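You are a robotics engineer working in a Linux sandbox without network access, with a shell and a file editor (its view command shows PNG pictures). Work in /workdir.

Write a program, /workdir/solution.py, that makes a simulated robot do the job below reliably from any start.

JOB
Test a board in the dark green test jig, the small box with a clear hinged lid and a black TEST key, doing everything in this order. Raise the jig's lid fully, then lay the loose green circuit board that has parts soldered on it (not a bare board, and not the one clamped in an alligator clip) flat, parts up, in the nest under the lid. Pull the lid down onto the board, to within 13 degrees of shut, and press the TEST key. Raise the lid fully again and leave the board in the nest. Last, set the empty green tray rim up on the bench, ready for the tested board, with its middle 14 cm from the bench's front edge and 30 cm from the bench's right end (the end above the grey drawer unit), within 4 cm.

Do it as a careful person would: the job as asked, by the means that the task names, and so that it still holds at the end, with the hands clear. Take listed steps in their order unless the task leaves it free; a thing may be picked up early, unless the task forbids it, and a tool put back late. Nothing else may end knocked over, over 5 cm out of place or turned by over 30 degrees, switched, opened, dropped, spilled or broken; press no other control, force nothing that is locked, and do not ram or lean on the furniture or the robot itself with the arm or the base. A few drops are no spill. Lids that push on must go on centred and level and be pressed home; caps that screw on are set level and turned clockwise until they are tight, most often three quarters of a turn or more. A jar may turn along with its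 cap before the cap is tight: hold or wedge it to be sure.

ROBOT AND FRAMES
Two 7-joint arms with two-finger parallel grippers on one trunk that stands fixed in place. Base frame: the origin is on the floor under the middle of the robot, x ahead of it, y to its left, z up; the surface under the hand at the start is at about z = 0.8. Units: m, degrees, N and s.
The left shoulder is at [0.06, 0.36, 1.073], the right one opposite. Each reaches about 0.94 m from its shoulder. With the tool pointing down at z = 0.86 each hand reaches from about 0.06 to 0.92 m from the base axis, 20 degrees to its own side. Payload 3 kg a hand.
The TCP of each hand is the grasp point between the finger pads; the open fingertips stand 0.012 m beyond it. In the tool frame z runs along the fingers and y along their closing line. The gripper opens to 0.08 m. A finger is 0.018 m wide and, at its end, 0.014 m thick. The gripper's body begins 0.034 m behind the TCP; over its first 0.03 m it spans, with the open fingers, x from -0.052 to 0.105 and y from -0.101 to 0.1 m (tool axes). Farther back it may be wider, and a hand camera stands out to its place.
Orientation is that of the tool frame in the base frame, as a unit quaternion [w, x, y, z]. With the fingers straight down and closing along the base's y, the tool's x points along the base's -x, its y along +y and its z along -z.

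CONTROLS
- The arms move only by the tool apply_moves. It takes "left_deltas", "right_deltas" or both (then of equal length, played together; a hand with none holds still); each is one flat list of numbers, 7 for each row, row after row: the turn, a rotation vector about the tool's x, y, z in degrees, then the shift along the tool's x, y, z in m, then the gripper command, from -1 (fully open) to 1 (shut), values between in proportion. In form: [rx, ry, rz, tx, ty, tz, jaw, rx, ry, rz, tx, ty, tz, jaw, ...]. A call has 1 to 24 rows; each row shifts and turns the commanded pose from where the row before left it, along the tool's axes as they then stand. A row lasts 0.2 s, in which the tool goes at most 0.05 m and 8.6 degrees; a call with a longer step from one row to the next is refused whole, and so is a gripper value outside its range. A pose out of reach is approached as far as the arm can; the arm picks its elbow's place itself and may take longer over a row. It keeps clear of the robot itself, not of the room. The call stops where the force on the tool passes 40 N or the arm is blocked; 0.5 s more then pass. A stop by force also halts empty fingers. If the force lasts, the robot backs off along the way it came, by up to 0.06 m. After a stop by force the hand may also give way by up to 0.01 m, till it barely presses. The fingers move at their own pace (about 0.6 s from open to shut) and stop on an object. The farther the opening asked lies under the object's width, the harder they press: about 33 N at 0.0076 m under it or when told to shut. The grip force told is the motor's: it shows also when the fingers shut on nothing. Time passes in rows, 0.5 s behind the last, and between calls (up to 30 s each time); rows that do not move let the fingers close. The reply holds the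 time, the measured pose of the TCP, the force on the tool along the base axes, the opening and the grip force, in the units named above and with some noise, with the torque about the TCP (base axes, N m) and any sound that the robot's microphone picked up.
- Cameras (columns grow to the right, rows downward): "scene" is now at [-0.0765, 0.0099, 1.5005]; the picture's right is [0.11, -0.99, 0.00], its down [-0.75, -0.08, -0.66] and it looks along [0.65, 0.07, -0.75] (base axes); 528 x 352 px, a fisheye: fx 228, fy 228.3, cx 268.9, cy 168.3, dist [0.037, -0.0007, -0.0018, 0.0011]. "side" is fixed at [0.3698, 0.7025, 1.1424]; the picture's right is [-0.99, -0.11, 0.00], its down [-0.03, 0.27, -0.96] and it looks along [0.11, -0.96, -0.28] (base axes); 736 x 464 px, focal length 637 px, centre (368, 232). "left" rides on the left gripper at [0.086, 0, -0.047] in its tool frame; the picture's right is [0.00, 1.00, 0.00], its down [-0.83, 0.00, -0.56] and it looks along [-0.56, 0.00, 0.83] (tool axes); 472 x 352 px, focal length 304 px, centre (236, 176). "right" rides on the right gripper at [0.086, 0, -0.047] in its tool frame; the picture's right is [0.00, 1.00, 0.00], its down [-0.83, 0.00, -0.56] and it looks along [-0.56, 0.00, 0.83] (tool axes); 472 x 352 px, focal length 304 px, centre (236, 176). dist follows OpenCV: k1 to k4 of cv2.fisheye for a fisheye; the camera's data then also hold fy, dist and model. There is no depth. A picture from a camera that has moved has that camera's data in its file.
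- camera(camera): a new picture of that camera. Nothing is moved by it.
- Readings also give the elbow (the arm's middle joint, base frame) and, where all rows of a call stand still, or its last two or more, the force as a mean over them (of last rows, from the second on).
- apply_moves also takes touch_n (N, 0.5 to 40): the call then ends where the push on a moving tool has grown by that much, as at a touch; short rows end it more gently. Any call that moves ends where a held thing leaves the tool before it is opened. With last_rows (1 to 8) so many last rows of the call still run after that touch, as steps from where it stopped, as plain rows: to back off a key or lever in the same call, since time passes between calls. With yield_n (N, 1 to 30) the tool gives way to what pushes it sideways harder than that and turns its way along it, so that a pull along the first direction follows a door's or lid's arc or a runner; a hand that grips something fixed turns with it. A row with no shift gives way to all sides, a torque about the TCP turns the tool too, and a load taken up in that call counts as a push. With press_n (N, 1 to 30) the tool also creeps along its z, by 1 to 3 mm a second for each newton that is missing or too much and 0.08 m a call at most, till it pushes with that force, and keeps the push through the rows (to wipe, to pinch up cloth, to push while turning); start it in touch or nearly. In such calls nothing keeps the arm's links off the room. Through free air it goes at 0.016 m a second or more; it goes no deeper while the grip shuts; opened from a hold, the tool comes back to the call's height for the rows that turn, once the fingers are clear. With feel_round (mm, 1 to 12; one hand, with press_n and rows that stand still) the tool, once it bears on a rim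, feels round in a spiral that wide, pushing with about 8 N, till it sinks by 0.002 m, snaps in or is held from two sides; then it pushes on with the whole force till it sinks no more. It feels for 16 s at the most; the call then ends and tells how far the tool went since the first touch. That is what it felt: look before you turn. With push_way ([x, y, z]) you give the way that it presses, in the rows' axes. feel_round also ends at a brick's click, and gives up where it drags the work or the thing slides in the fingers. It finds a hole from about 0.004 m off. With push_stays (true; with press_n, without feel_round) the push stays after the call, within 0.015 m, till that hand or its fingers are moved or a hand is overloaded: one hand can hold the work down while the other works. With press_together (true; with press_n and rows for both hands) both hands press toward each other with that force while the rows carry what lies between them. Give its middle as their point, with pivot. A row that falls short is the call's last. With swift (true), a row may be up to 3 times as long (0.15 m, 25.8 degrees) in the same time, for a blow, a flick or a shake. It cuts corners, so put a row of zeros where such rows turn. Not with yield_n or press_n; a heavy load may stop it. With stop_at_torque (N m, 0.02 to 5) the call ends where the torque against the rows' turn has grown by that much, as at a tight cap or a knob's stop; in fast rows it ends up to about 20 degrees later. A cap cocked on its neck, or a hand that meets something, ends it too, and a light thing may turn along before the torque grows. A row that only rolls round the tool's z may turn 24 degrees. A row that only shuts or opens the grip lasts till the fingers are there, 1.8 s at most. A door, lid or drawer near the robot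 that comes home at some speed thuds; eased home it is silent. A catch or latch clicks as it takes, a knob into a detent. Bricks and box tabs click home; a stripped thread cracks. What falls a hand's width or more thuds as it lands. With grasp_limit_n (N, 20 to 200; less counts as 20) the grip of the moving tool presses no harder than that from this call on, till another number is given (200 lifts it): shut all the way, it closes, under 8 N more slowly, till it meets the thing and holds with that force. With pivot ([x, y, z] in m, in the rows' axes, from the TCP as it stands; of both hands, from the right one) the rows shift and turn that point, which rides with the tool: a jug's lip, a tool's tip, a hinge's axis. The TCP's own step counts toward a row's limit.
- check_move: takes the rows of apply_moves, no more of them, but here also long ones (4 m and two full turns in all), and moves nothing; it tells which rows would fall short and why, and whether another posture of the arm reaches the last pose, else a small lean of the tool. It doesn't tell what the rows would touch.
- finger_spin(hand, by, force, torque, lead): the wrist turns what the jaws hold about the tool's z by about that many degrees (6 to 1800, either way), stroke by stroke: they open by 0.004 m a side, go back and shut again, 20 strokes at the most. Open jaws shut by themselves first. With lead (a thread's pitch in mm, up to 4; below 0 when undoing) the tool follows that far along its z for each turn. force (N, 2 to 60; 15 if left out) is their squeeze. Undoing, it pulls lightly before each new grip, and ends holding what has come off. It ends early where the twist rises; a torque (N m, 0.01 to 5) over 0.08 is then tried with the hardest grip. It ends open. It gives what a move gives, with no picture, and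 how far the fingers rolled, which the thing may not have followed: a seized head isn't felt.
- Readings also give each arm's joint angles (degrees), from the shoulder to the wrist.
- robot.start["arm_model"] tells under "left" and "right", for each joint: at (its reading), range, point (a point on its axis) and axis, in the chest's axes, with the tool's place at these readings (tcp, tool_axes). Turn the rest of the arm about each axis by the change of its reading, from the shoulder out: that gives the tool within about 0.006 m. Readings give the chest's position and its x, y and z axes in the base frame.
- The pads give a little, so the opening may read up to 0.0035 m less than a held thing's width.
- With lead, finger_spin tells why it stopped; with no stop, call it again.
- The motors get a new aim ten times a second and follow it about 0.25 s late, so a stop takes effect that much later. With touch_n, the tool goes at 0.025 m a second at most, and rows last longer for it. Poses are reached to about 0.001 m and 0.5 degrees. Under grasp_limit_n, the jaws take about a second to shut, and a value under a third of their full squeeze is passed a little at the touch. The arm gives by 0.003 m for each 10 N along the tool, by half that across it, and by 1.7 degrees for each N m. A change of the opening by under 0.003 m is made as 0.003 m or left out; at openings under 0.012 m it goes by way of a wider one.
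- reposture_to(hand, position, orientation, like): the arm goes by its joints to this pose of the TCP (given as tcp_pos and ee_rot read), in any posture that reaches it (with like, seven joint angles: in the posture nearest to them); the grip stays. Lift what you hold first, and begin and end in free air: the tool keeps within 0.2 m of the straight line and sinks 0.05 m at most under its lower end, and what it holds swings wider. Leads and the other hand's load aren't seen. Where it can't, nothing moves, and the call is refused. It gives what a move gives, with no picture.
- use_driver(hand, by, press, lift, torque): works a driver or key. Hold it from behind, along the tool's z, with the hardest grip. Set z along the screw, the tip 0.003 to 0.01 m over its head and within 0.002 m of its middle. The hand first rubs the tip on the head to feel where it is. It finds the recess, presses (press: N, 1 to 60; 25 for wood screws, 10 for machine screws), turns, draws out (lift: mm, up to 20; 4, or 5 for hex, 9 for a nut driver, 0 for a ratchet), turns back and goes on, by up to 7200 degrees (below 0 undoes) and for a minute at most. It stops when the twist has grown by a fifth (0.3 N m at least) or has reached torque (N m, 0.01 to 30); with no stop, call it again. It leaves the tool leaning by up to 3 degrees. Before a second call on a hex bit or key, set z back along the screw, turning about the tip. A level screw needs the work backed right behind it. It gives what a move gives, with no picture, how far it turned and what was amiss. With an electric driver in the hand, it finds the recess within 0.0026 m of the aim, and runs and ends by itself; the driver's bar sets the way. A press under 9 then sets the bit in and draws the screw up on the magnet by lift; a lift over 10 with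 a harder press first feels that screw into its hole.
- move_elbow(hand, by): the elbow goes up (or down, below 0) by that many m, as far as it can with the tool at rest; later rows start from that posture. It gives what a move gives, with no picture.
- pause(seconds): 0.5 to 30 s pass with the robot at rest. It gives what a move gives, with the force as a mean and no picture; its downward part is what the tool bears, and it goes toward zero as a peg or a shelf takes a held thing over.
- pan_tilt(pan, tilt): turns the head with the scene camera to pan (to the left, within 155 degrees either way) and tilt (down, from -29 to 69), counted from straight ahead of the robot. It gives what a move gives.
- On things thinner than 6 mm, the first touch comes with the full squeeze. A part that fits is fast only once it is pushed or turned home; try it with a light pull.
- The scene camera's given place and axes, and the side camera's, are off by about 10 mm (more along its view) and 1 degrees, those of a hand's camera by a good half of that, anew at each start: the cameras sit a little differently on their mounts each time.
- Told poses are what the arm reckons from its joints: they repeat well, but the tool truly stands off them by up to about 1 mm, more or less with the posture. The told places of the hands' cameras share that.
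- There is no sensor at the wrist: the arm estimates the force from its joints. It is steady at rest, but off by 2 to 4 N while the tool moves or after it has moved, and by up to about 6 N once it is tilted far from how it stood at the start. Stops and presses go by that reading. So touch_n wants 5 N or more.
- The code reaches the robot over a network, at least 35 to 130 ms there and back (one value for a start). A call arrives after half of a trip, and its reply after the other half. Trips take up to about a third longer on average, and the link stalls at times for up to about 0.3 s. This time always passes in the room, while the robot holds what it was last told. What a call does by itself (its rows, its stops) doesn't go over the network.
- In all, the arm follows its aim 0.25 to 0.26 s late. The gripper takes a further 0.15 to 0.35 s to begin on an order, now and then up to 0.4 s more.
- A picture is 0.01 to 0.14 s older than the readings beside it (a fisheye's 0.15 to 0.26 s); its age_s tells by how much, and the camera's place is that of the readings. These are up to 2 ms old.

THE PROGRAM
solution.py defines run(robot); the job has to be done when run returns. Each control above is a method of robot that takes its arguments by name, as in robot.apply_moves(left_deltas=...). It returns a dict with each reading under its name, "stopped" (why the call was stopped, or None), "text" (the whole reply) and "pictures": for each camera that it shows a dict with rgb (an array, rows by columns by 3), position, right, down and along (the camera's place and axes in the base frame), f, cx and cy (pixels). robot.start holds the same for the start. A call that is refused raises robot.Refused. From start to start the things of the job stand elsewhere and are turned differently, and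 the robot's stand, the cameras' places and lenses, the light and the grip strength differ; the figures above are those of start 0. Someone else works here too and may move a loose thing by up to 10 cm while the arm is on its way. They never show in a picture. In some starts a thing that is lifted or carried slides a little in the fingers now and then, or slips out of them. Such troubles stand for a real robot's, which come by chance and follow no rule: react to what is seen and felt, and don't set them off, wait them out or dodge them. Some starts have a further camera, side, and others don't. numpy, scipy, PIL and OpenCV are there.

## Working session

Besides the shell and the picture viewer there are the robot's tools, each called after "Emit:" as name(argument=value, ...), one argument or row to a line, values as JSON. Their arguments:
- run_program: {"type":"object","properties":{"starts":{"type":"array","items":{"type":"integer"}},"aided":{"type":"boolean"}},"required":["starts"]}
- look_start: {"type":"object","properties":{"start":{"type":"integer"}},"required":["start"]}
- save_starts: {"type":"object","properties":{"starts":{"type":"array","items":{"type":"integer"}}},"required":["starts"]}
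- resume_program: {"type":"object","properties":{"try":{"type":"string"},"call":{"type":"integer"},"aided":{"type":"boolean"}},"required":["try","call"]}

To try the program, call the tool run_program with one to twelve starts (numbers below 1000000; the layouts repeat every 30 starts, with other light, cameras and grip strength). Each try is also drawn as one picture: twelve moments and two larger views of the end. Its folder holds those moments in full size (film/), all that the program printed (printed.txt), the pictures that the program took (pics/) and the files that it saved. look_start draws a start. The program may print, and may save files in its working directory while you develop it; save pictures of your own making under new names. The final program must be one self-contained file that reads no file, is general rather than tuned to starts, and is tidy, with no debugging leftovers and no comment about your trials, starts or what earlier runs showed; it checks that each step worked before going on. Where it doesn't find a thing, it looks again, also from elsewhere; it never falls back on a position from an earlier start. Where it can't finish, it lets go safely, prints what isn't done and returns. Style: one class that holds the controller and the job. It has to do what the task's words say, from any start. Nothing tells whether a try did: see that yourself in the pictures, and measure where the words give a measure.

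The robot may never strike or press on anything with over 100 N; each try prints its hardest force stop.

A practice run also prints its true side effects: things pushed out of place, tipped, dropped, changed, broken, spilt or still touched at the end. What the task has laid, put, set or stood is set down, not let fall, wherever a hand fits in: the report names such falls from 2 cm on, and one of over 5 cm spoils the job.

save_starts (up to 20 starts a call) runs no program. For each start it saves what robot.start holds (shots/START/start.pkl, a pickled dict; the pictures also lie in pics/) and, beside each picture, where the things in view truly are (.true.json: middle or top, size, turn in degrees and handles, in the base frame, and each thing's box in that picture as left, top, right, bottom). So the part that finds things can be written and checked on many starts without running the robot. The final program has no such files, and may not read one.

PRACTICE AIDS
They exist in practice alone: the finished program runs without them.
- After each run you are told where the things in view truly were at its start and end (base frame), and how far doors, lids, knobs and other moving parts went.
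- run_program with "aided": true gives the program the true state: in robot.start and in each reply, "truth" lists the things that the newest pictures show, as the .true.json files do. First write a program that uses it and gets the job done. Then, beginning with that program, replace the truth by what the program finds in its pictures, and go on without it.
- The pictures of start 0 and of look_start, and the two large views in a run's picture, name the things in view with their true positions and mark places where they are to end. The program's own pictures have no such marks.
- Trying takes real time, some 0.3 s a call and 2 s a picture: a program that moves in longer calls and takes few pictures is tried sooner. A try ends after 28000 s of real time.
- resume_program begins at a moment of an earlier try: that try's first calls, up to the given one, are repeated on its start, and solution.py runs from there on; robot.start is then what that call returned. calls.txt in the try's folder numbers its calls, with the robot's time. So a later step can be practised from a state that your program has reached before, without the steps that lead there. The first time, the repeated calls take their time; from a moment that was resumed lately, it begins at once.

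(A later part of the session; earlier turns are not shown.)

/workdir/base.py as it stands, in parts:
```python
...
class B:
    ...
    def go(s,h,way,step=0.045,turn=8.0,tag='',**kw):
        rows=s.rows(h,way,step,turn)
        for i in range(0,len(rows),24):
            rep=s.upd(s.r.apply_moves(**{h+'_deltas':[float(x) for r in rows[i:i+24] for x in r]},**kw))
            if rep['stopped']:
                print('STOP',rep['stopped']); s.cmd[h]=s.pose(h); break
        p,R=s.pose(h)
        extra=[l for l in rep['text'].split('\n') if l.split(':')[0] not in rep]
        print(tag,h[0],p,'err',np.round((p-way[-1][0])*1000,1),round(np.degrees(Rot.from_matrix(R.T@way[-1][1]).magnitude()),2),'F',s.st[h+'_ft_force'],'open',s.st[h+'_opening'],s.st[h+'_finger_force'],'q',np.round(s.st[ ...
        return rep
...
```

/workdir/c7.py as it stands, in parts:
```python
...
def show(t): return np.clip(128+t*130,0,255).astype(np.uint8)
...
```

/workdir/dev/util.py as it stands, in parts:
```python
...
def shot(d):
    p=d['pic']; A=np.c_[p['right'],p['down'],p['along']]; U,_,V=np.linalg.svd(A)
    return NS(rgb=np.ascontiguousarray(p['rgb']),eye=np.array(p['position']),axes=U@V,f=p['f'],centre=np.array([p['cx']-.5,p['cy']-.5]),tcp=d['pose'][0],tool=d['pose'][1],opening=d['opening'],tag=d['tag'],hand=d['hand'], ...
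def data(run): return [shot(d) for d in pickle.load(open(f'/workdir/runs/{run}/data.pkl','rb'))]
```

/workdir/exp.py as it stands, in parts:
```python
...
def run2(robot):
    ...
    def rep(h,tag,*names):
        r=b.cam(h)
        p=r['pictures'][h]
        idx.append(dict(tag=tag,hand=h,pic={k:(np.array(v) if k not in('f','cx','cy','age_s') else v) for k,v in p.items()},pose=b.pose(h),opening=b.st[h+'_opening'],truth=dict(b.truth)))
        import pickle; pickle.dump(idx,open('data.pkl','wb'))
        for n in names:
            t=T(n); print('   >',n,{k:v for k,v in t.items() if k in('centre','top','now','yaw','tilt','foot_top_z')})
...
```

View /workdir/v/a.png

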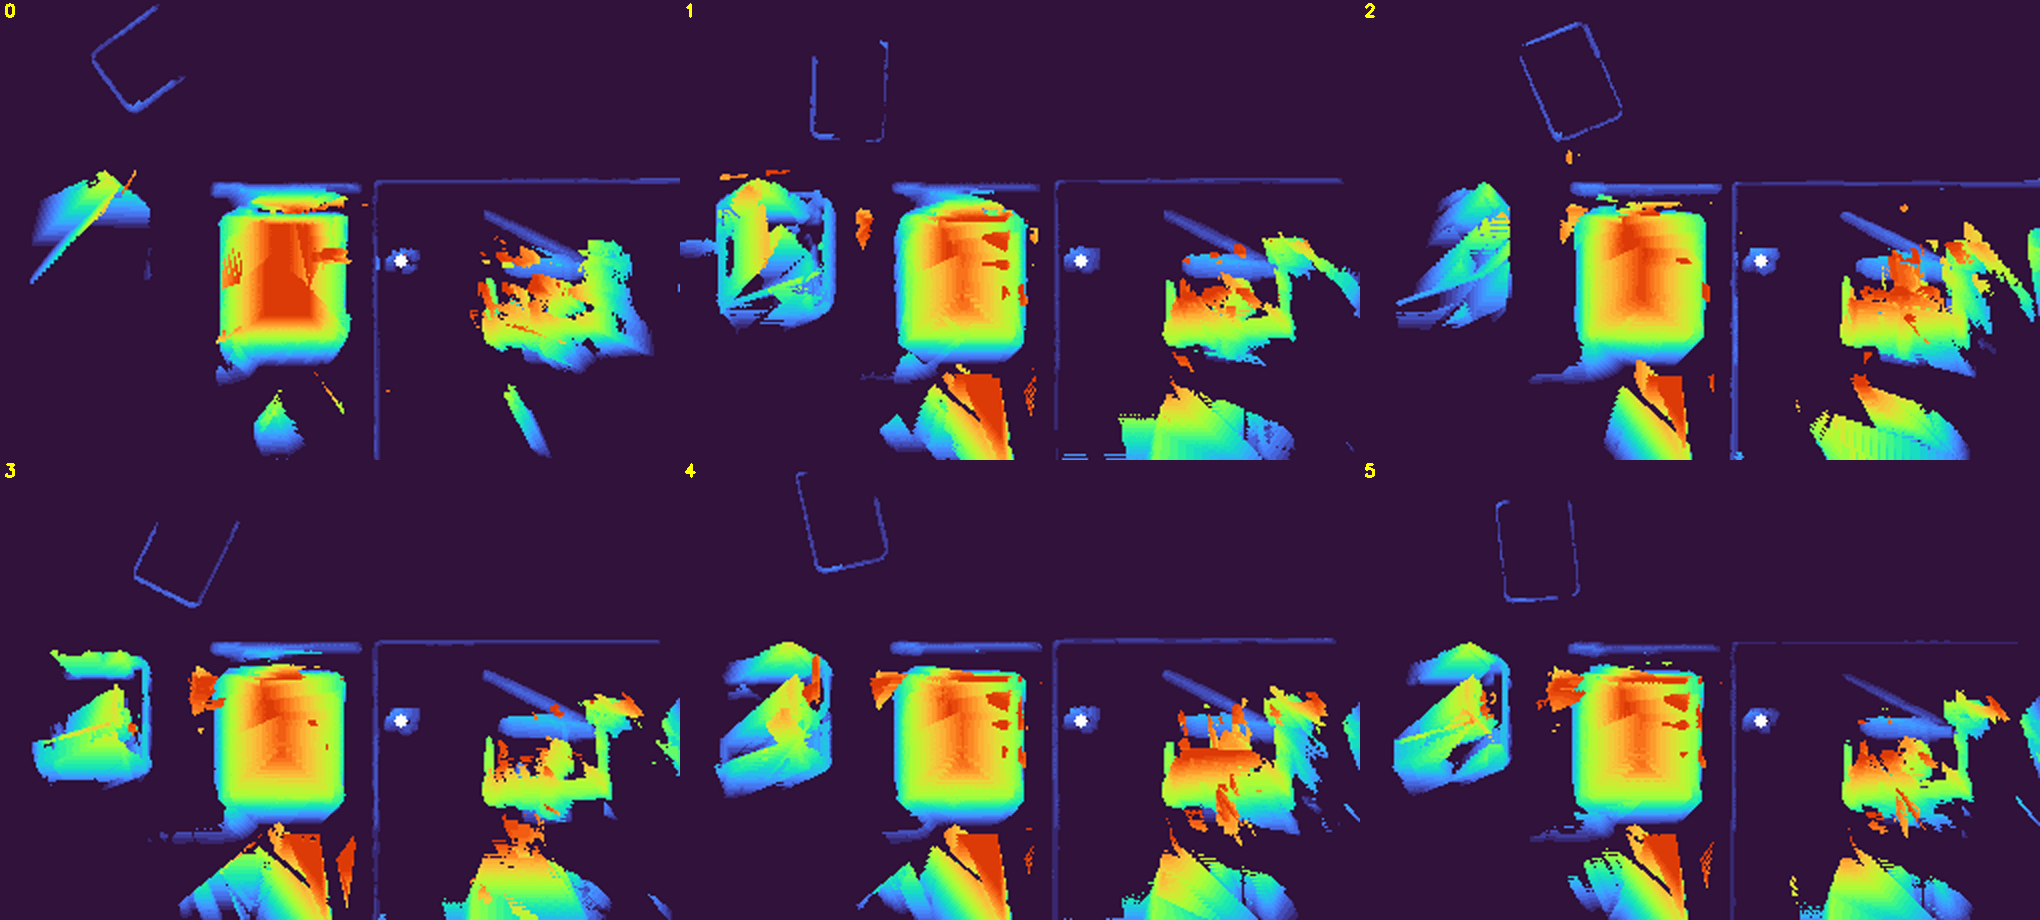

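```bash
cd /workdir; rm dev/p[0-9]*.py; cat > dev/p0_head.py <<'E'
"""Tests a circuit board in the test jig, then sets the pass tray ready.

Everything is found in the hand cameras' pictures by matching small box models. The board's
surroundings leave no room for the grasp that fits into the jig, so the board is first laid
on free bench by one grasp and then taken by its USB socket into the nest.
"""
from itertools import combinations, product
from types import SimpleNamespace

import cv2
import numpy as np
from scipy import ndimage
from scipy.optimize import least_squares
from scipy.spatial.transform import Rotation

MM = 0.001
BENCH_Z = 0.8
DOWN = np.diag([-1.0, 1.0, -1.0])
SIDE = {"left": 1, "right": -1}
SHOULDER = np.array([0.06, 0.36])

# The hand, in tool axes; boxes are x, y and z ranges in mm.
FULLY_OPEN = 0.08
CAMERA_AT = np.array([86, 0, -47]) * MM
CAMERA_PITCH = 55.8
PAD_CORNERS = np.array([[9.0, -38.15, 10.05], [9.0, 38.15, 10.05]]) * MM
HAND_BOXES = [
    (-22, 22, -101, 101, -60, -34),
    (-32, 32, -101, 101, -100, -60),
    (-52, -22, -18, 18, -85, -43),
    (22, 85, -8, 8, -85, -58),
    (84, 112, -15, 15, -85, -47),
]

# Things as coloured boxes, drawn in this order.
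BLACK, GREY, WHITE, PALE = (35, 32, 32), (135, 135, 120), (215, 215, 210), (185, 175, 150)

# The board: x toward its slide switch, y toward its USB socket, z up from its underside.
BOARD = [
    ((-11.4, 11.4, -17.6, 17.6, 0, 1), (22, 85, 48)),
    ((-10, -1, -9.3, -6.3, 1, 1.4), GREY),
    ((-6.5, -1, -6.3, 7.5, 1, 1.4), (90, 110, 85)),
    ((-10, -6.5, -6.3, 7.5, 1, 1.4), (65, 80, 60)),
    ((1, 10.4, -9.3, -7.9, 1, 1.4), GREY),
    ((8, 10.4, -7.9, -4.7, 1, 1.4), GREY),
    ((1.3, 6, 11, 15, 1, 1.3), (95, 135, 105)),
    ((0, 6.8, -6.5, 0, 1, 1.2), GREY),
    ((0.9, 5.9, -5.8, -0.8, 1, 1.9), BLACK),
    ((-0.4, 10, -14.9, -12.5, 1, 2), PALE),
    ((7, 9.8, 12.4, 15.7, 1, 2.3), PALE),
    ((-9.8, -0.9, 10.7, 18, 1, 4.2), (105, 92, 80)),
    ((12, 16.2, 5.6, 7.2, 1.5, 3), BLACK),
    ((8.4, 12, 1, 9, 1, 3.4), WHITE),
]
SOCKET_Y = 14.35 * MM

# The jig: origin on its top in the middle of the nest, x toward the hinge.
FENCES = [
    ((-16.3, -12.3, -12, 12, 0, 3.2), PALE),
    ((12.3, 16.3, -14, 0, 0, 3.2), PALE),
    ((-8.2, 8.2, -22.5, -18.5, 0, 3.2), PALE),
    ((-8.2, 8.2, 18.5, 22.5, 0, 3.2), PALE),
]
LABEL = [((-60.3, -55.2, -35, 36, 0, 0), GREY)]
JIG = [
    ((-64.5, 40.5, -53, 53, -39, 0), (50, 56, 24)),
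    ((-65, -65, -10, 41, -28, -10), BLACK),
    ((-65, -65, -6, 37, -24, -14), (170, 340, 350)),
    ((-64.5, 40.5, -53, 53, 0, 0), (45, 80, 58)),
    ((-7, 7.5, 30.5, 35.5, 0, 0), GREY),
    ((31, 40, -35, -30, 0, 14), BLACK),
    ((31, 40, 30, 35, 0, 14), BLACK),
] + LABEL + FENCES
JIG_TOP = BENCH_Z + 39 * MM
JIG_BODY, RAISED_LID = (-68, 43, -55, 55, 0, 4), (39, 62, -36, 36, 0, 92)
SEAT = np.array([0, 0, 2]) * MM
HINGE = np.array([36, 0, 12]) * MM
KEY = np.array([-68, -35, -17]) * MM
DISPLAY = np.array([-65, 15.5, -19]) * MM
LID_OPEN = 100

TRAY = [((-50, 50, -35, 35, 0, 14), (30, 125, 40)), ((-47, 47, -32, 32, 14, 14), (22, 100, 30))]
TRAY_FROM_CORNER = np.array([0.14, 0.30, 0.0])

# The mapped part of the bench.
MAP_MIDDLE, MAP_HALF, CELL = np.array([0.56, 0.0]), np.array([0.36, 0.56]), 2 * MM

# Camera places (x, y, pitch) for a first survey, and more for what that doesn't show.
SURVEY_Z = 1.14
SURVEY = {
    "right": [(0.44, -0.26, 70), (0.36, -0.08, 70), (0.50, -0.10, 74)],
    "left": [(0.36, 0.34, 70), (0.40, 0.14, 70), (0.50, 0.25, 72)],
}
WIDER_SURVEY = {
    "right": [(0.30, -0.25, 80), (0.30, 0.0, 80), (0.54, -0.36, 66), (0.52, 0.04, 66)],
    "left": [(0.30, 0.22, 80), (0.50, 0.05, 68), (0.55, 0.36, 68), (0.42, 0.50, 68)],
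}
E
cat > dev/p1_geom.py <<'E'


# Geometry. A pose is x, y, z, then yaw, tilt and roll in degrees from pointing straight down.

def about(axis, degrees):
    return Rotation.from_euler(axis, degrees, degrees=True).as_matrix()


def wrap(degrees, period=360):
    return (degrees + period / 2) % period - period / 2


def frame(at, yaw):
    """A level frame: its origin and its turn about the vertical."""
    return SimpleNamespace(at=np.array(at, float), yaw=float(wrap(yaw)), axes=about("z", yaw))


def placed(base, points):
    return base.at + np.asarray(points) @ base.axes.T


def within(base, points):
    return (np.asarray(points) - base.at) @ base.axes


def apart(a, b):
    return float(np.linalg.norm(np.asarray(a)[:2] - np.asarray(b)[:2]))


def corners(box):
    return np.array(list(product(box[0:2], box[2:4], box[4:6]))) * MM


def lattice(box):
    """Points all through a box, 6 mm apart at the most."""
    ranges = [np.linspace(a, b, int(abs(b - a) / 6) + 2) for a, b in zip(box[::2], box[1::2])]
    return np.array(list(product(*ranges))) * MM


def attitude(pose):
    return Rotation.from_euler("ZYX", pose[3:], degrees=True).as_matrix() @ DOWN


def pose_with(tool_point, at, yaw, tilt):
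    """The pose that brings a point of the tool to a place."""
    pose = np.array([0, 0, 0, wrap(yaw), tilt, 0], float)
    pose[:3] = at - attitude(pose) @ tool_point
    return pose


def tip_at(at, yaw, tilt):
    """The pose that brings the fingertips' lowest edge to a place."""
    return pose_with(np.array([9 if tilt < 0 else -9, 0, 12]) * MM, at, yaw, tilt)


def looking_at(target, distance, yaw, pitch):
    eye = target - distance * (about("z", yaw) @ about("y", pitch))[:, 0]
    return pose_with(CAMERA_AT, eye, yaw, pitch - CAMERA_PITCH)


def shifted(pose, by):
    return pose + np.r_[by, 0, 0, 0]


def raised(pose, by):
    return shifted(pose, [0, 0, by])


def carried(pose, thing, goal):
    """The pose that brings a thing, held at the given pose, to a goal."""
    yaw = wrap(pose[3] + goal.yaw - thing.yaw)
    return np.r_[placed(goal, within(thing, pose[:3])), yaw, pose[4:]]


def subdivide(way, step, turn=7.5):
    poses = [way[0]]
    for start, end in zip(way, way[1:]):
        change = np.abs(end - start)
        count = max(1, int(np.ceil(max(np.linalg.norm(change[:3]) / step, change[3:].sum() / turn))))
        poses.extend(np.linspace(start, end, count + 1)[1:])
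    return poses


def deltas(poses, opening):
    """The rows of apply_moves that lead through some poses."""
    rows = []
    for start, end in zip(poses, poses[1:]):
        back = attitude(start).T
        turn = Rotation.from_matrix(back @ attitude(end)).as_rotvec(degrees=True)
        rows.append([*turn, *back @ (end - start)[:3], 1 - 2 * opening / FULLY_OPEN])
    return np.array(rows)


def lid_tab(jig, angle, radius):
    return placed(jig, HINGE + about("y", angle) @ [-radius, 0, 3 * MM])
E
cat > dev/p2_vision.py <<'E'


# Vision. A view is a picture with its camera's place and the pose of the hand that took it.

def mounted(shot, mount):
    """The shot with its camera's place corrected by a shift and a turn."""
    view = SimpleNamespace(**vars(shot))
    view.eye = shot.eye + shot.axes @ mount[:3]
    view.axes = shot.axes @ Rotation.from_rotvec(mount[3:]).as_matrix()
    return view


def project(view, points):
    local = (points - view.eye) @ view.axes
    return local[..., :2] / np.maximum(local[..., 2:], MM) * view.f + view.centre


def pad_corners(shots):
    """Pixels of the open pads' inner tips: the pads alone are dark in every shot."""
    zoom, first = 4, 190
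    bright = np.max([shot.rgb[first:].max(2) for shot in shots], 0).astype(np.float32)
    bright = cv2.resize(cv2.GaussianBlur(bright, (0, 0), 0.6), None, fx=zoom, fy=zoom)
    dark = bright < (np.percentile(bright, 2) + np.median(bright)) / 2
    dark = cv2.morphologyEx(dark.astype(np.uint8), cv2.MORPH_OPEN, np.ones((21, 21)))
    labels = ndimage.label(dark)[0]
    tips = []
    for side, half in enumerate(np.array_split(labels, 2, axis=1)):
        pad = labels == np.bincount(half[half > 0], minlength=2)[1:].argmax() + 1
        row = np.argmax(pad.sum(1) > 15 * zoom)
        band = pad[row + 2 * zoom:row + 6 * zoom]
        columns = np.flatnonzero(band.all(0))[3 * zoom:-3 * zoom]
        if len(columns) == 0:
            return None
        inner = band.argmax(1) if side else band.shape[1] - band[:, ::-1].argmax(1)
        tips.append([inner.mean(), pad[:, columns].argmax(0).mean() + first * zoom])
    return np.array(tips) / zoom - 0.5


def fit_mount(shots):
    """The least shift and turn of the camera that put the pads where the shots show them."""
    tips = pad_corners(shots)
    if tips is None:
        return None
    pads = shots[0].tcp + PAD_CORNERS @ shots[0].tool.T

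    def misfit(mount):
        return np.r_[(project(mounted(shots[0], mount), pads) - tips).ravel() * 5, mount / 0.006]

    fit = least_squares(misfit, np.zeros(6), x_scale=MM)
    return fit.x if fit.cost < 20 else None


def unhidden(view, covers=()):
    """1 where the picture shows the room, 0 behind the fingers and other sets of points."""
    inner = view.opening / MM / 2
    covers = list(covers)
    for side in (-1, 1):
        for box in ((-10, 10, side * (inner - 1), side * (inner + 15), -12, 12),
                    (-12, 12, side * inner, side * (inner + 28), -30, -12)):
            covers.append(view.tcp + corners(box) @ view.tool.T)
    mask = np.ones(view.rgb.shape[:2], np.uint8)
    for cover in covers:
        cv2.fillConvexPoly(mask, cv2.convexHull(np.rint(project(view, cover)).astype(np.int32)), 0)
    return mask


def rectify(view, image, base, half, step):
    """An image of a view on the plane of a frame: rows run along its x, columns along its y."""
    rows, columns = np.rint(np.asarray(half) / step).astype(int)
    origin = placed(base, [-rows * step, -columns * step, 0]) - view.eye
    plane = np.c_[base.axes[:, 1] * step, base.axes[:, 0] * step, origin]
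    lens = np.array([[view.f, 0, view.centre[0]], [0, view.f, view.centre[1]], [0, 0, 1]])
    return cv2.warpPerspective(image, lens @ view.axes.T @ plane, (2 * columns + 1, 2 * rows + 1),
                               flags=cv2.INTER_LINEAR | cv2.WARP_INVERSE_MAP)


def sketch(model, middle, eye, half, step, ground):
    """A model as rectify would show it round a point; both that and the eye in its frame."""
    zoom = 3
    size = 2 * np.rint(half / step).astype(int) + 1
    canvas = np.full((*size * zoom, 3), ground, np.uint8)
    for box, colour in model:
        points = corners(box)
        flat = eye[:2] + (points[:, :2] - eye[:2]) * eye[2] / (eye[2] - points[:, 2:]) - middle[:2]
        pixels = (((flat / step + size / 2) * zoom - 0.5) * 16).astype(np.int32)[:, ::-1]
        for face, shade in ((pixels, 0.5), (pixels[1::2], 1.0)):
            cv2.fillConvexPoly(canvas, cv2.convexHull(face), [c * shade for c in colour], shift=4)
    small = cv2.resize(canvas, tuple(size[::-1]), interpolation=cv2.INTER_AREA)
    return cv2.GaussianBlur(small, (0, 0), 0.7)


def tones(rgb, step):
    """Fine detail of brightness and two hue ratios: what light and shade change least."""
    red, green, blue = np.log(rgb.astype(np.float32) + 12).transpose(2, 0, 1)
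    light = (red + green + blue) / 3
    detail = light - cv2.GaussianBlur(light, (0, 0), 6 * MM / step)
    return np.dstack([detail, red - green, blue - green])


def bounds(model):
    """The middle of a model's footprint and its half sizes, with a margin."""
    points = np.vstack([corners(box) for box, _ in model])[:, :2]
    half = np.ptp(points, axis=0) / 2
    return np.r_[points.min(0) + half, 0], half * 1.08 + 1.5 * MM


def summit(values, index):
    """How far a parabola's top lies from the largest of some values."""
    if not 0 < index < len(values) - 1:
        return 0.0
    left, middle, right = values[index - 1:index + 2]
    return 0.5 * (right - left) / max(2 * middle - left - right, 1e-9)


def match(view, model, guess, reach, turns, step, covers=()):
    """The frame, shifted by up to reach and turned by one of turns, that fits a view best."""
    middle, half = bounds(model)
    half, slack = np.rint(half / step) * step, int(np.ceil(reach / step))
    mask = unhidden(view, covers)
    scores, places = [], []
    for turn in turns:
        base = frame(placed(guess, middle), guess.yaw + turn)
        image = rectify(view, view.rgb, base, half + slack * step, step)
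        seen = rectify(view, mask, base, half + slack * step, step) > 0
        rim = seen & ~ndimage.binary_erosion(np.ones_like(seen), iterations=2)
        if seen.mean() < 0.2:
            scores.append(-1.0)
            places.append(base.at)
            continue
        ground = np.median(image[rim if rim.any() else seen], axis=0)
        image[~seen] = ground
        drawn = sketch(model, middle, within(base, view.eye) + middle, half, step, ground)
        if reach < half.max() / 4:
            drawn[~seen[slack:-slack, slack:-slack]] = ground
        field = cv2.matchTemplate(tones(image, step), tones(drawn, step), cv2.TM_CCOEFF_NORMED)
        row, column = np.unravel_index(field.argmax(), field.shape)
        peak = np.array([row + summit(field[:, column], row), column + summit(field[row], column)])
        scores.append(float(field.max()))
        places.append(placed(base, [*(peak - slack) * step, 0]))
    best = int(np.argmax(scores))
    yaw = guess.yaw + np.interp(best + summit(scores, best), range(len(turns)), turns)
    fit = frame(places[best] - about("z", yaw) @ middle, yaw)
    fit.score, fit.eye = scores[best], view.eye
    return fit


def locate(view, model, guess, reach, span):
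    """Finds a model within reach (m) and span (degrees) of a guess, coarsely, then finely."""
    step = bounds(model)[1].max() / 30
    coarse = match(view, model, guess, reach, np.arange(-span, span + 1, 6.0), step)
    return match(view, model, coarse, 3 * step, np.linspace(-4.5, 4.5, 7), step / 3)


def triangulate(first, second):
    """Where the lines of sight of two fits of one thing cross, and by how much they miss."""
    ways = np.c_[first.at - first.eye, second.eye - second.at]
    along = np.linalg.lstsq(ways, second.eye - first.eye, rcond=None)[0]
    near, far = first.eye + along[0] * ways[:, 0], second.eye - along[1] * ways[:, 1]
    return (near + far) / 2, float(np.linalg.norm(near - far))


def lid_angle(view, jig):
    """The lid's angle, from where on its arc the black tab shows."""
    light = np.log(cv2.GaussianBlur(view.rgb[..., 1].astype(np.float32), (0, 0), 0.8) + 12)
    angles, contrasts = np.arange(-4, LID_OPEN + 7), []
    for angle in angles:
        tab = lid_tab(jig, angle, 74 * MM)
        across = np.cross(tab - view.eye, jig.axes[:, 1])
        across /= np.linalg.norm(across)

        def shade(sideways, lengthways):
            spots = np.array(list(product(sideways, lengthways))) @ [jig.axes[:, 1], across]
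            pixels = project(view, tab + spots * MM)
            return ndimage.map_coordinates(light, pixels.T[::-1], order=1, mode="nearest").mean()

        wide, long = np.linspace(-9, 9, 7), np.linspace(-5, 5, 7)
        round_it = [shade([-15], long), shade([15], long), shade(wide, [-9]), shade(wide, [9])]
        contrasts.append(min(round_it) + np.mean(round_it) - 2 * shade(wide, long))
    best = int(np.argmax(contrasts))
    return float(angles[best]) if contrasts[best] > 0.2 else None


def display_text(view, jig, margin):
    face = SimpleNamespace(at=placed(jig, DISPLAY), axes=jig.axes @ about("y", 90))
    return rectify(view, view.rgb, face, np.array([8, 24]) * MM + margin, 0.5 * MM)[..., 2].copy()
E
cat > dev/p3_room.py <<'E'


# Maps of the bench, with rows along x and columns along y.

def hues(rgb):
    """Log ratios of red and of blue to green, and the brightness."""
    smooth = cv2.GaussianBlur(rgb.astype(np.float32), (0, 0), 0.8)
    red, green, blue = np.log(smooth + 12).transpose(2, 0, 1)
    return red - green, blue - green, smooth.max(2)


def is_wood(rgb):
    red, blue, bright = hues(rgb)
    return (red > 0.05) & (red < 0.7) & (blue < np.where(bright > 230, -0.25, -0.4)) & (bright > 45)


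def on_map(view, z, mask):
    return rectify(view, mask.astype(np.uint8), frame([*MAP_MIDDLE, z], 0), MAP_HALF, CELL) > 0


def cells(points):
    return (np.asarray(points)[..., :2] - MAP_MIDDLE + MAP_HALF) / CELL


def spots(mask, z):
    """The places of a map's marked cells."""
    flat = np.argwhere(mask) * CELL + MAP_MIDDLE - MAP_HALF
    return np.c_[flat, np.full(len(flat), z)]


def lookup(chart, points):
    return ndimage.map_coordinates(chart, cells(points).T, order=0, mode="nearest")


def paint(chart, base, box, value):
    outline = cells(placed(base, corners(box)))[:, ::-1]
    cv2.fillConvexPoly(chart, cv2.convexHull(np.rint(outline).astype(np.int32)), value)


def green_patches(view, z, smallest, largest):
    """The middles of green patches whose area lies in a range of cm2."""
    red, blue, _ = hues(view.rgb)
    green = on_map(view, z, (red < -0.15) & (blue < -0.08) & (unhidden(view) > 0))
    green = ndimage.binary_opening(ndimage.binary_closing(green, np.ones((3, 3))), np.ones((4, 4)))
    labels, count = ndimage.label(green)
    patches = [spots(labels == label, z) for label in range(1, count + 1)]
    return [(patch.min(0) + patch.max(0)) / 2 for patch in patches
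            if smallest < len(patch) * (CELL * 100) ** 2 < largest]


def heights(views):
    """How high things stand: where several views look through a spot and none sees the ground.

    Ground is wood and all that is blue or green: the mat, the boards and the tray.
    """
    frames = [unhidden(view) for view in views]
    grounds = [cv2.erode((is_wood(view.rgb) | (hues(view.rgb)[0] < -0.25)) * mask, np.ones((5, 5)))
               for view, mask in zip(views, frames)]
    top = np.full(2 * np.rint(MAP_HALF / CELL).astype(int) + 1, BENCH_Z, np.float32)
    for z in BENCH_Z + np.arange(2, 80, 4) * MM:
        seen = np.sum([on_map(view, z, mask) for view, mask in zip(views, frames)], 0)
        free = np.any([on_map(view, z, mask) for view, mask in zip(views, grounds)], 0)
        top[(seen >= 3) & ~free] = z
    return ndimage.maximum_filter(top, 3)


def bench_corner(view):
    """The bench's front right corner as far as a view shows wood, and whether that is all."""
    labels = ndimage.label(ndimage.binary_opening(is_wood(view.rgb), np.ones((5, 5))))[0]
    if not labels.any():
        return None, False
    bench = labels == np.bincount(labels[labels > 0]).argmax()
    lines = []
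    for outline in (bench[:, ::4], bench[:220:4].T):
        filled = outline.any(0) & (outline.sum(0) > 40)
        lines.append(np.c_[np.flatnonzero(filled) * 4, outline.argmax(0)[filled] - 0.5])
    edges = []
    for pixels in (lines[0], lines[1][:, ::-1]):
        if len(pixels) < 10:
            return None, False
        ways = np.c_[(pixels - view.centre) / view.f, np.ones(len(pixels))] @ view.axes.T
        points = (view.eye + ways * (BENCH_Z - view.eye[2]) / ways[:, 2:])[:, :2]
        edges.append(cv2.fitLine(points.astype(np.float32) / MM, cv2.DIST_L1, 0, 0.01, 0.01).ravel())
    front, end = edges
    along = np.linalg.solve(np.c_[front[:2], -end[:2]], end[2:] - front[2:])[0]
    yaw = wrap(np.degrees(np.arctan2(front[1], front[0])) + 90, 180)
    whole = all(np.median(line[:, 1]) > 8 for line in lines)
    return frame([*(front[2:] + along * front[:2]) * MM, BENCH_Z], yaw), whole


def hand_points(opening):
    """Points of the hand that must stay clear; the fingertips may meet low things."""
    inner = opening / MM / 2
    fingers = [(-10, 10, side * inner, side * (inner + 16), -34, -8) for side in (-1, 1)]
    return np.vstack([lattice(box) for box in HAND_BOXES + fingers])


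def clearance(chart, pose, points):
    """The least height of some points of the tool over what is mapped under them."""
    points = pose[:3] + points @ attitude(pose).T
    return float((points[:, 2] - lookup(chart, points)).min())


def board_grasps(board):
    """Ways to pinch the board, the surest first: by its socket, or across its long edges.

    All of them keep the fingers off the slide switch.
    """
    socket = dict(kind="socket", opening=15 * MM, squeeze=0.0, width=6.3 * MM, press=0.0)
    edges = dict(kind="edges", opening=36 * MM, squeeze=18 * MM, width=21.8 * MM, press=1 * MM)
    ways = [(socket, turn, tilt, [-10 * MM, SOCKET_Y, 2 * MM])
            for turn, tilt in ((0, -13), (0, -19), (180, 13), (180, 22))]
    for tilt, turn in product((10, 20, -10, 28, -18), (90, -90)):
        if tilt * turn > 0:
            ways.append((edges, turn, tilt, [0, -4 * MM, 0]))
        elif abs(tilt) > 15:
            ways.append((edges, turn, tilt, [0, -13.5 * MM, 0]))
    return [SimpleNamespace(**kind, turn=turn, way=(kind["kind"], turn, tilt),
                            pose=tip_at(placed(board, touch), board.yaw + turn, tilt))
            for kind, turn, tilt, touch in ways]


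def tray_grasps(tray):
    """Ways to pinch a wall of the tray at its middle."""
    walls = [(0, [0, side * 33.7 * MM, 4 * MM]) for side in (-1, 1)]
    walls += [(90, [side * 48.7 * MM, 0, 4 * MM]) for side in (-1, 1)]
    tips = np.array([0, 0, 12]) * MM
    return [pose_with(tips, placed(tray, wall), wrap(tray.yaw + turn, 180), 0) for turn, wall in walls]
E
cat > dev/p4_job.py <<'E'


class BoardTest:
    """The controller of both arms and the job. A step that can't be done raises RuntimeError."""

    def __init__(self, robot):
        self.robot = robot
        self.readings = dict(robot.start)
        self.openings = {hand: FULLY_OPEN for hand in SIDE}
        self.postures = {hand: list(robot.start[f"{hand}_joint angles"]) for hand in SIDE}
        self.mounts = {hand: np.zeros(6) for hand in SIDE}
        self.views = []
        self.loaded = None
        self.jig = self.tray = self.room = self.bare = None

    def run(self):
        steps = [
            ("find the test jig", self.find_jig),
            ("raise the lid", lambda: self.swing_lid(LID_OPEN)),
            ("lay the board in the nest", self.load_jig),
            ("pull the lid down", lambda: self.swing_lid(0)),
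            ("press the TEST key", self.press_key),
            ("raise the lid again, the board left in the nest", self.reopen_jig),
            ("set the tray ready", self.set_tray),
        ]
        for index, (_, step) in enumerate(steps):
            try:
                step()
            except (RuntimeError, self.robot.Refused) as trouble:
                print(f"Stopped: {trouble}. Not done: {'; '.join(name for name, _ in steps[index:])}.")
                break
        else:
            print("The board is tested and lies in the open jig; the tray stands ready.")
        self.withdraw()

    # Controller

    def call(self, control, **arguments):
        reply = getattr(self.robot, control)(**arguments)
        self.readings.update(reply)
        return reply

    def pose(self, hand):
        w, x, y, z = self.readings[f"{hand}_ee_rot"]
        turn = Rotation.from_quat([x, y, z, w]) * Rotation.from_matrix(DOWN)
        return np.r_[self.readings[f"{hand}_tcp_pos"], turn.as_euler("ZYX", degrees=True)]

    def opening(self, hand):
        return self.readings[f"{hand}_opening"]

    def move(self, hand, *way, step=0.045, **options):
        """Leads a hand from its measured pose through some poses; tells why it stopped, if it did."""
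        rows = deltas(subdivide([self.pose(hand), *way], step), self.openings[hand])
        for first in range(0, len(rows), 24):
            options[f"{hand}_deltas"] = rows[first:first + 24].ravel().tolist()
            stopped = self.call("apply_moves", **options)["stopped"]
            if stopped:
                return stopped
        return None

    def settle(self, hand, pose, tolerance=0.4 * MM):
        """Takes out what the arm's friction left of the way to a pose."""
        for _ in range(3):
            if np.linalg.norm((self.pose(hand) - pose)[:3]) < tolerance or self.move(hand, pose):
                break

    def grip(self, hand, opening, **options):
        self.openings[hand] = opening
        self.move(hand, self.pose(hand), **options)

    def touch_down(self, hand, pose, depth):
        """Sinks through a pose till the hand or its load touches; tells how far over it, or None."""
        stopped = self.move(hand, raised(pose, -depth), step=2 * MM, touch_n=5)
        return self.pose(hand)[2] - pose[2] if stopped else None

    def in_reach(self, hand, *way):
        rows = deltas(subdivide([self.pose(hand), *way], 1.0, 90), self.openings[hand])
        try:
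            reply = self.robot.check_move(**{f"{hand}_deltas": rows.ravel().tolist()})
        except self.robot.Refused:
            return False
        return "every row is in reach" in reply["text"]

    def way_over(self, hand, pose):
        """Up, across over all that stands about the work, and down to a pose."""
        start = self.pose(hand)
        level = max(start[2], pose[2], BENCH_Z + 0.16)
        return raised(start, level - start[2]), raised(pose, level - pose[2]), pose

    def travel(self, hand, pose, opening=None):
        if opening is not None:
            self.openings[hand] = opening
        for attempt in range(3):
            near = attempt and apart(self.pose(hand), pose) < 0.02
            stopped = self.move(hand, *([pose] if near else self.way_over(hand, pose)))
            error = np.abs(self.pose(hand) - pose)
            if not stopped and error[:3].max() < 6 * MM and error[3:].max() < 3:
                return True
        return False

    def unwind(self, hand):
        """Brings an arm, high over the bench, back to the posture that it began in."""
        if abs(self.readings[f"{hand}_joint angles"][2] - self.postures[hand][2]) > 25:
            try:
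                self.call("reposture_to", hand=hand, position=self.readings[f"{hand}_tcp_pos"],
                          orientation=self.readings[f"{hand}_ee_rot"], like=self.postures[hand])
            except self.robot.Refused:
                pass

    def park(self, hand):
        home = np.array([0.40, SIDE[hand] * 0.48, 1.10, 0, 0, 0])
        if np.linalg.norm((self.pose(hand) - home)[:3]) > 0.02:
            self.travel(hand, home)
            self.unwind(hand)

    def withdraw(self):
        """Sets down what a hand may still hold, and takes both hands clear."""
        if self.loaded:
            hand, opening = self.loaded
            self.touch_down(hand, self.pose(hand), 0.08)
            self.release(hand, opening)
        for hand in SIDE:
            self.park(hand)

    def release(self, hand, opening):
        self.grip(hand, opening, grasp_limit_n=200)
        self.loaded = None
        self.move(hand, raised(self.pose(hand), 0.03), step=0.015)

    # Looking

    def shoot(self, hand):
        picture = self.call("camera", camera=hand)["pictures"][hand]
        axes = Rotation.from_matrix(np.c_[picture["right"], picture["down"], picture["along"]])
        pose = self.pose(hand)
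        return SimpleNamespace(
            rgb=np.ascontiguousarray(picture["rgb"], np.uint8), eye=np.array(picture["position"]),
            axes=axes.as_matrix(), f=picture["f"], centre=np.array([picture["cx"], picture["cy"]]) - 0.5,
            tcp=pose[:3], tool=attitude(pose), opening=self.opening(hand))

    def look(self, hand, pose=None):
        if pose is not None:
            self.travel(hand, pose, FULLY_OPEN)
        return mounted(self.shoot(hand), self.mounts[hand])

    def look_down(self, hand, target, distance):
        """A view of a spot from as steeply above as the arm reaches with ease."""
        for pitch in (72, 60, 50):
            pose = looking_at(target, distance, 0, pitch)
            if self.in_reach(hand, *self.way_over(hand, pose)):
                break
        return self.look(hand, pose)

    def survey(self, hand, places):
        """Views from high over the bench; the first ones also tell how the camera sits."""
        self.park("left" if hand == "right" else "right")
        shots = []
        for x, y, pitch in places:
            self.travel(hand, pose_with(CAMERA_AT, [x, y, SURVEY_Z], 0, pitch - CAMERA_PITCH), FULLY_OPEN)
            shots.append(self.shoot(hand))
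        if not self.mounts[hand].any():
            mount = fit_mount(shots)
            if mount is None:
                return []
            self.mounts[hand] = mount
        views = [mounted(shot, self.mounts[hand]) for shot in shots]
        self.views += views
        return views

    @staticmethod
    def sightings(views, model, z, areas, score):
        """Fits of a model to the green patches of some views, the best first."""
        fits = [locate(view, model, frame(middle - bounds(model)[0], 0), bounds(model)[1].max() / 2, 180)
                for view in views for middle in green_patches(view, z, *areas)]
        return sorted((fit for fit in fits if fit.score > score), key=lambda fit: -fit.score)

    # The jig

    def find_jig(self):
        for places in (SURVEY, WIDER_SURVEY):
            fits = self.sightings(self.survey("right", places["right"]), JIG, JIG_TOP, (40, 220), 0.5)
            if fits:
                self.jig = fits[0]
                return
        raise RuntimeError("the jig isn't to be seen")

    def inspect_jig(self):
        """Measures where the jig, which slides easily, now stands; gives the view."""
        self.park("left")
        for height, reach, span in ((0.20, 0.025, 12), (0.28, 0.12, 60), (0.20, 0.025, 12)):
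            eye = placed(self.jig, [-0.055, 0, height])
            view = self.look("right", pose_with(CAMERA_AT, eye, self.jig.yaw, 69 - CAMERA_PITCH))
            fit = locate(view, JIG, self.jig, reach, span)
            if fit.score > 0.5:
                moved, self.jig = apart(fit.at, self.jig.at), fit
                if height < 0.25 and moved < 0.02:
                    return view
        raise RuntimeError("the jig isn't where it was")

    def swing_lid(self, goal):
        """Takes the lid lightly by its tab, which turns between the pads, to an end of its arc."""
        def at(angle):
            tab = lid_tab(self.jig, angle, 76.5 * MM + MM * angle / LID_OPEN)
            return pose_with(np.array([-4, 0, 8]) * MM, tab, self.jig.yaw, -22)

        for attempt in range(6):
            view = self.inspect_jig()
            angle = lid_angle(view, self.jig)
            if angle is not None and abs(angle - goal) <= (4 if goal else 8):
                return view
            if angle is None:
                angle = goal if attempt % 2 else LID_OPEN - goal
            start, end = np.clip(angle, 0, LID_OPEN), max(goal + 1, 3)
            clear = self.jig.axes @ [-0.01, 0, 0.03]
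            if not self.travel("right", shifted(at(start), clear), 0.04):
                continue
            if not self.move("right", at(start), step=0.01, touch_n=10):
                self.settle("right", at(start), 0.8 * MM)
                self.grip("right", 22.7 * MM)
                if self.readings["right_finger_force"] > 1.5:
                    count = int(abs(end - start) / 5) + 2
                    self.move("right", *map(at, np.linspace(start, end, count)[1:]))
                self.grip("right", 0.04)
            self.move("right", shifted(self.pose("right"), clear), step=0.02)
        raise RuntimeError("the lid doesn't follow")

    def press_key(self):
        """Pushes forward and down at once: that keeps the light jig from sliding away."""
        def at(ahead, up):
            return tip_at(placed(self.jig, KEY + np.array([ahead, 0, up]) * MM), self.jig.yaw, -12)

        for depth in (5, 6, 8, 10):
            self.travel("right", at(-25, 12), 0.0)
            before = display_text(self.look("right"), self.jig, 0)
            self.move("right", at(-6, 2), step=0.01)
            self.settle("right", at(-6, 2), 0.8 * MM)
            self.move("right", at(-1, 2), at(depth, -3), at(-6, -2), step=2 * MM)
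            self.move("right", at(-25, 12), step=0.015)
            after = display_text(self.look("right"), self.jig, 6 * MM)
            if cv2.matchTemplate(after, before, cv2.TM_CCOEFF_NORMED).max() < 0.7:
                self.call("pause", seconds=4)
                return
            self.swing_lid(0)
        raise RuntimeError("the display doesn't answer the key")

    def reopen_jig(self):
        board = self.board_on_jig(self.swing_lid(LID_OPEN))
        if board is None or not self.seated(board, 1.6 * MM):
            self.seat_board(board or self.seat())

    # The board

    def seat(self):
        return frame(placed(self.jig, SEAT), self.jig.yaw)

    def board_on_jig(self, view):
        """The board, if a view shows it on the jig; measures the nest in the same view."""
        board = locate(view, BOARD, self.seat(), 0.012, 18)
        if board.score < 0.5:
            board = locate(view, BOARD, frame(placed(self.jig, [-0.012, 0, MM]), 0), 0.055, 180)
        covers = [placed(board, corners((-11.8, 12, -18, 18.2, 0, 2)))] if board.score > 0.5 else []
        nest = match(view, FENCES, self.jig, 3 * MM, [0], 0.2 * MM, covers)
        if nest.score > 0.4:
            self.jig = nest
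        return board if covers else None

    def seated(self, board, play):
        """Whether the board lies between the fences."""
        ends = within(self.jig, placed(board, [[0, -0.01, 0], [0, 0.01, 0]]))
        return np.abs(ends[:, :2] - [[0, -0.01], [0, 0.01]]).max() < play

    def find_board(self):
        """The loose board with parts: unlike a clamped one, all views put it at one place."""
        fits = []
        for hand, places in (("left", SURVEY), ("left", WIDER_SURVEY), ("right", SURVEY),
                             ("right", WIDER_SURVEY)):
            fits += self.sightings(self.survey(hand, places[hand]), BOARD, BENCH_Z + 2 * MM, (2, 16), 0.52)
            for first, second in combinations(fits, 2):
                if apart(first.eye, second.eye) > 0.08 and apart(first.at, second.at) < 8 * MM:
                    return first
        raise RuntimeError("the board isn't to be seen")

    def refind_board(self, hand, last):
        """The board from close by, where it was last or wherever it has got to."""
        for distance in (0.19, 0.32, 0.19):
            if hand == "right" and apart(last.at, self.jig.at) < 0.09:
                view = self.inspect_jig()
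                board = self.board_on_jig(view)
                if board:
                    return board
                last = frame([*last.at[:2], BENCH_Z], last.yaw)
            view = self.look_down(hand, last.at, distance)
            fits = [locate(view, BOARD, last, 0.015, 12)]
            if fits[0].score < 0.55:
                fits = [locate(view, BOARD, last, 0.05, 180)]
                fits += self.sightings([view], BOARD, last.at[2], (2, 16), 0.55)
            best = max(fits, key=lambda fit: fit.score)
            if best.score > 0.55:
                if distance < 0.25 and apart(best.at, last.at) < 0.04:
                    return best
                last = best
        return None

    def map_room(self, board):
        """Maps what stands round the board from several sides, and where the bench is bare."""
        for yaw, pitch, distance in ((-50, 58, 0.38), (0, 76, 0.30), (50, 62, 0.33), (80, 42, 0.36)):
            pose = looking_at(board.at + [0.02, 0, 0], distance, yaw, pitch)
            if self.in_reach("left", *self.way_over("left", pose)):
                self.views.append(self.look("left", pose))
        self.room = heights(self.views)
        paint(self.room, board, (-20, 22, -26, 26, 0, 0), BENCH_Z)
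        wood = np.any([on_map(view, BENCH_Z, is_wood(view.rgb) * unhidden(view)) for view in self.views], 0)
        paint(wood.view(np.uint8), self.jig, JIG_BODY, 0)
        self.bare = ndimage.distance_transform_edt(ndimage.binary_closing(wood)) * CELL

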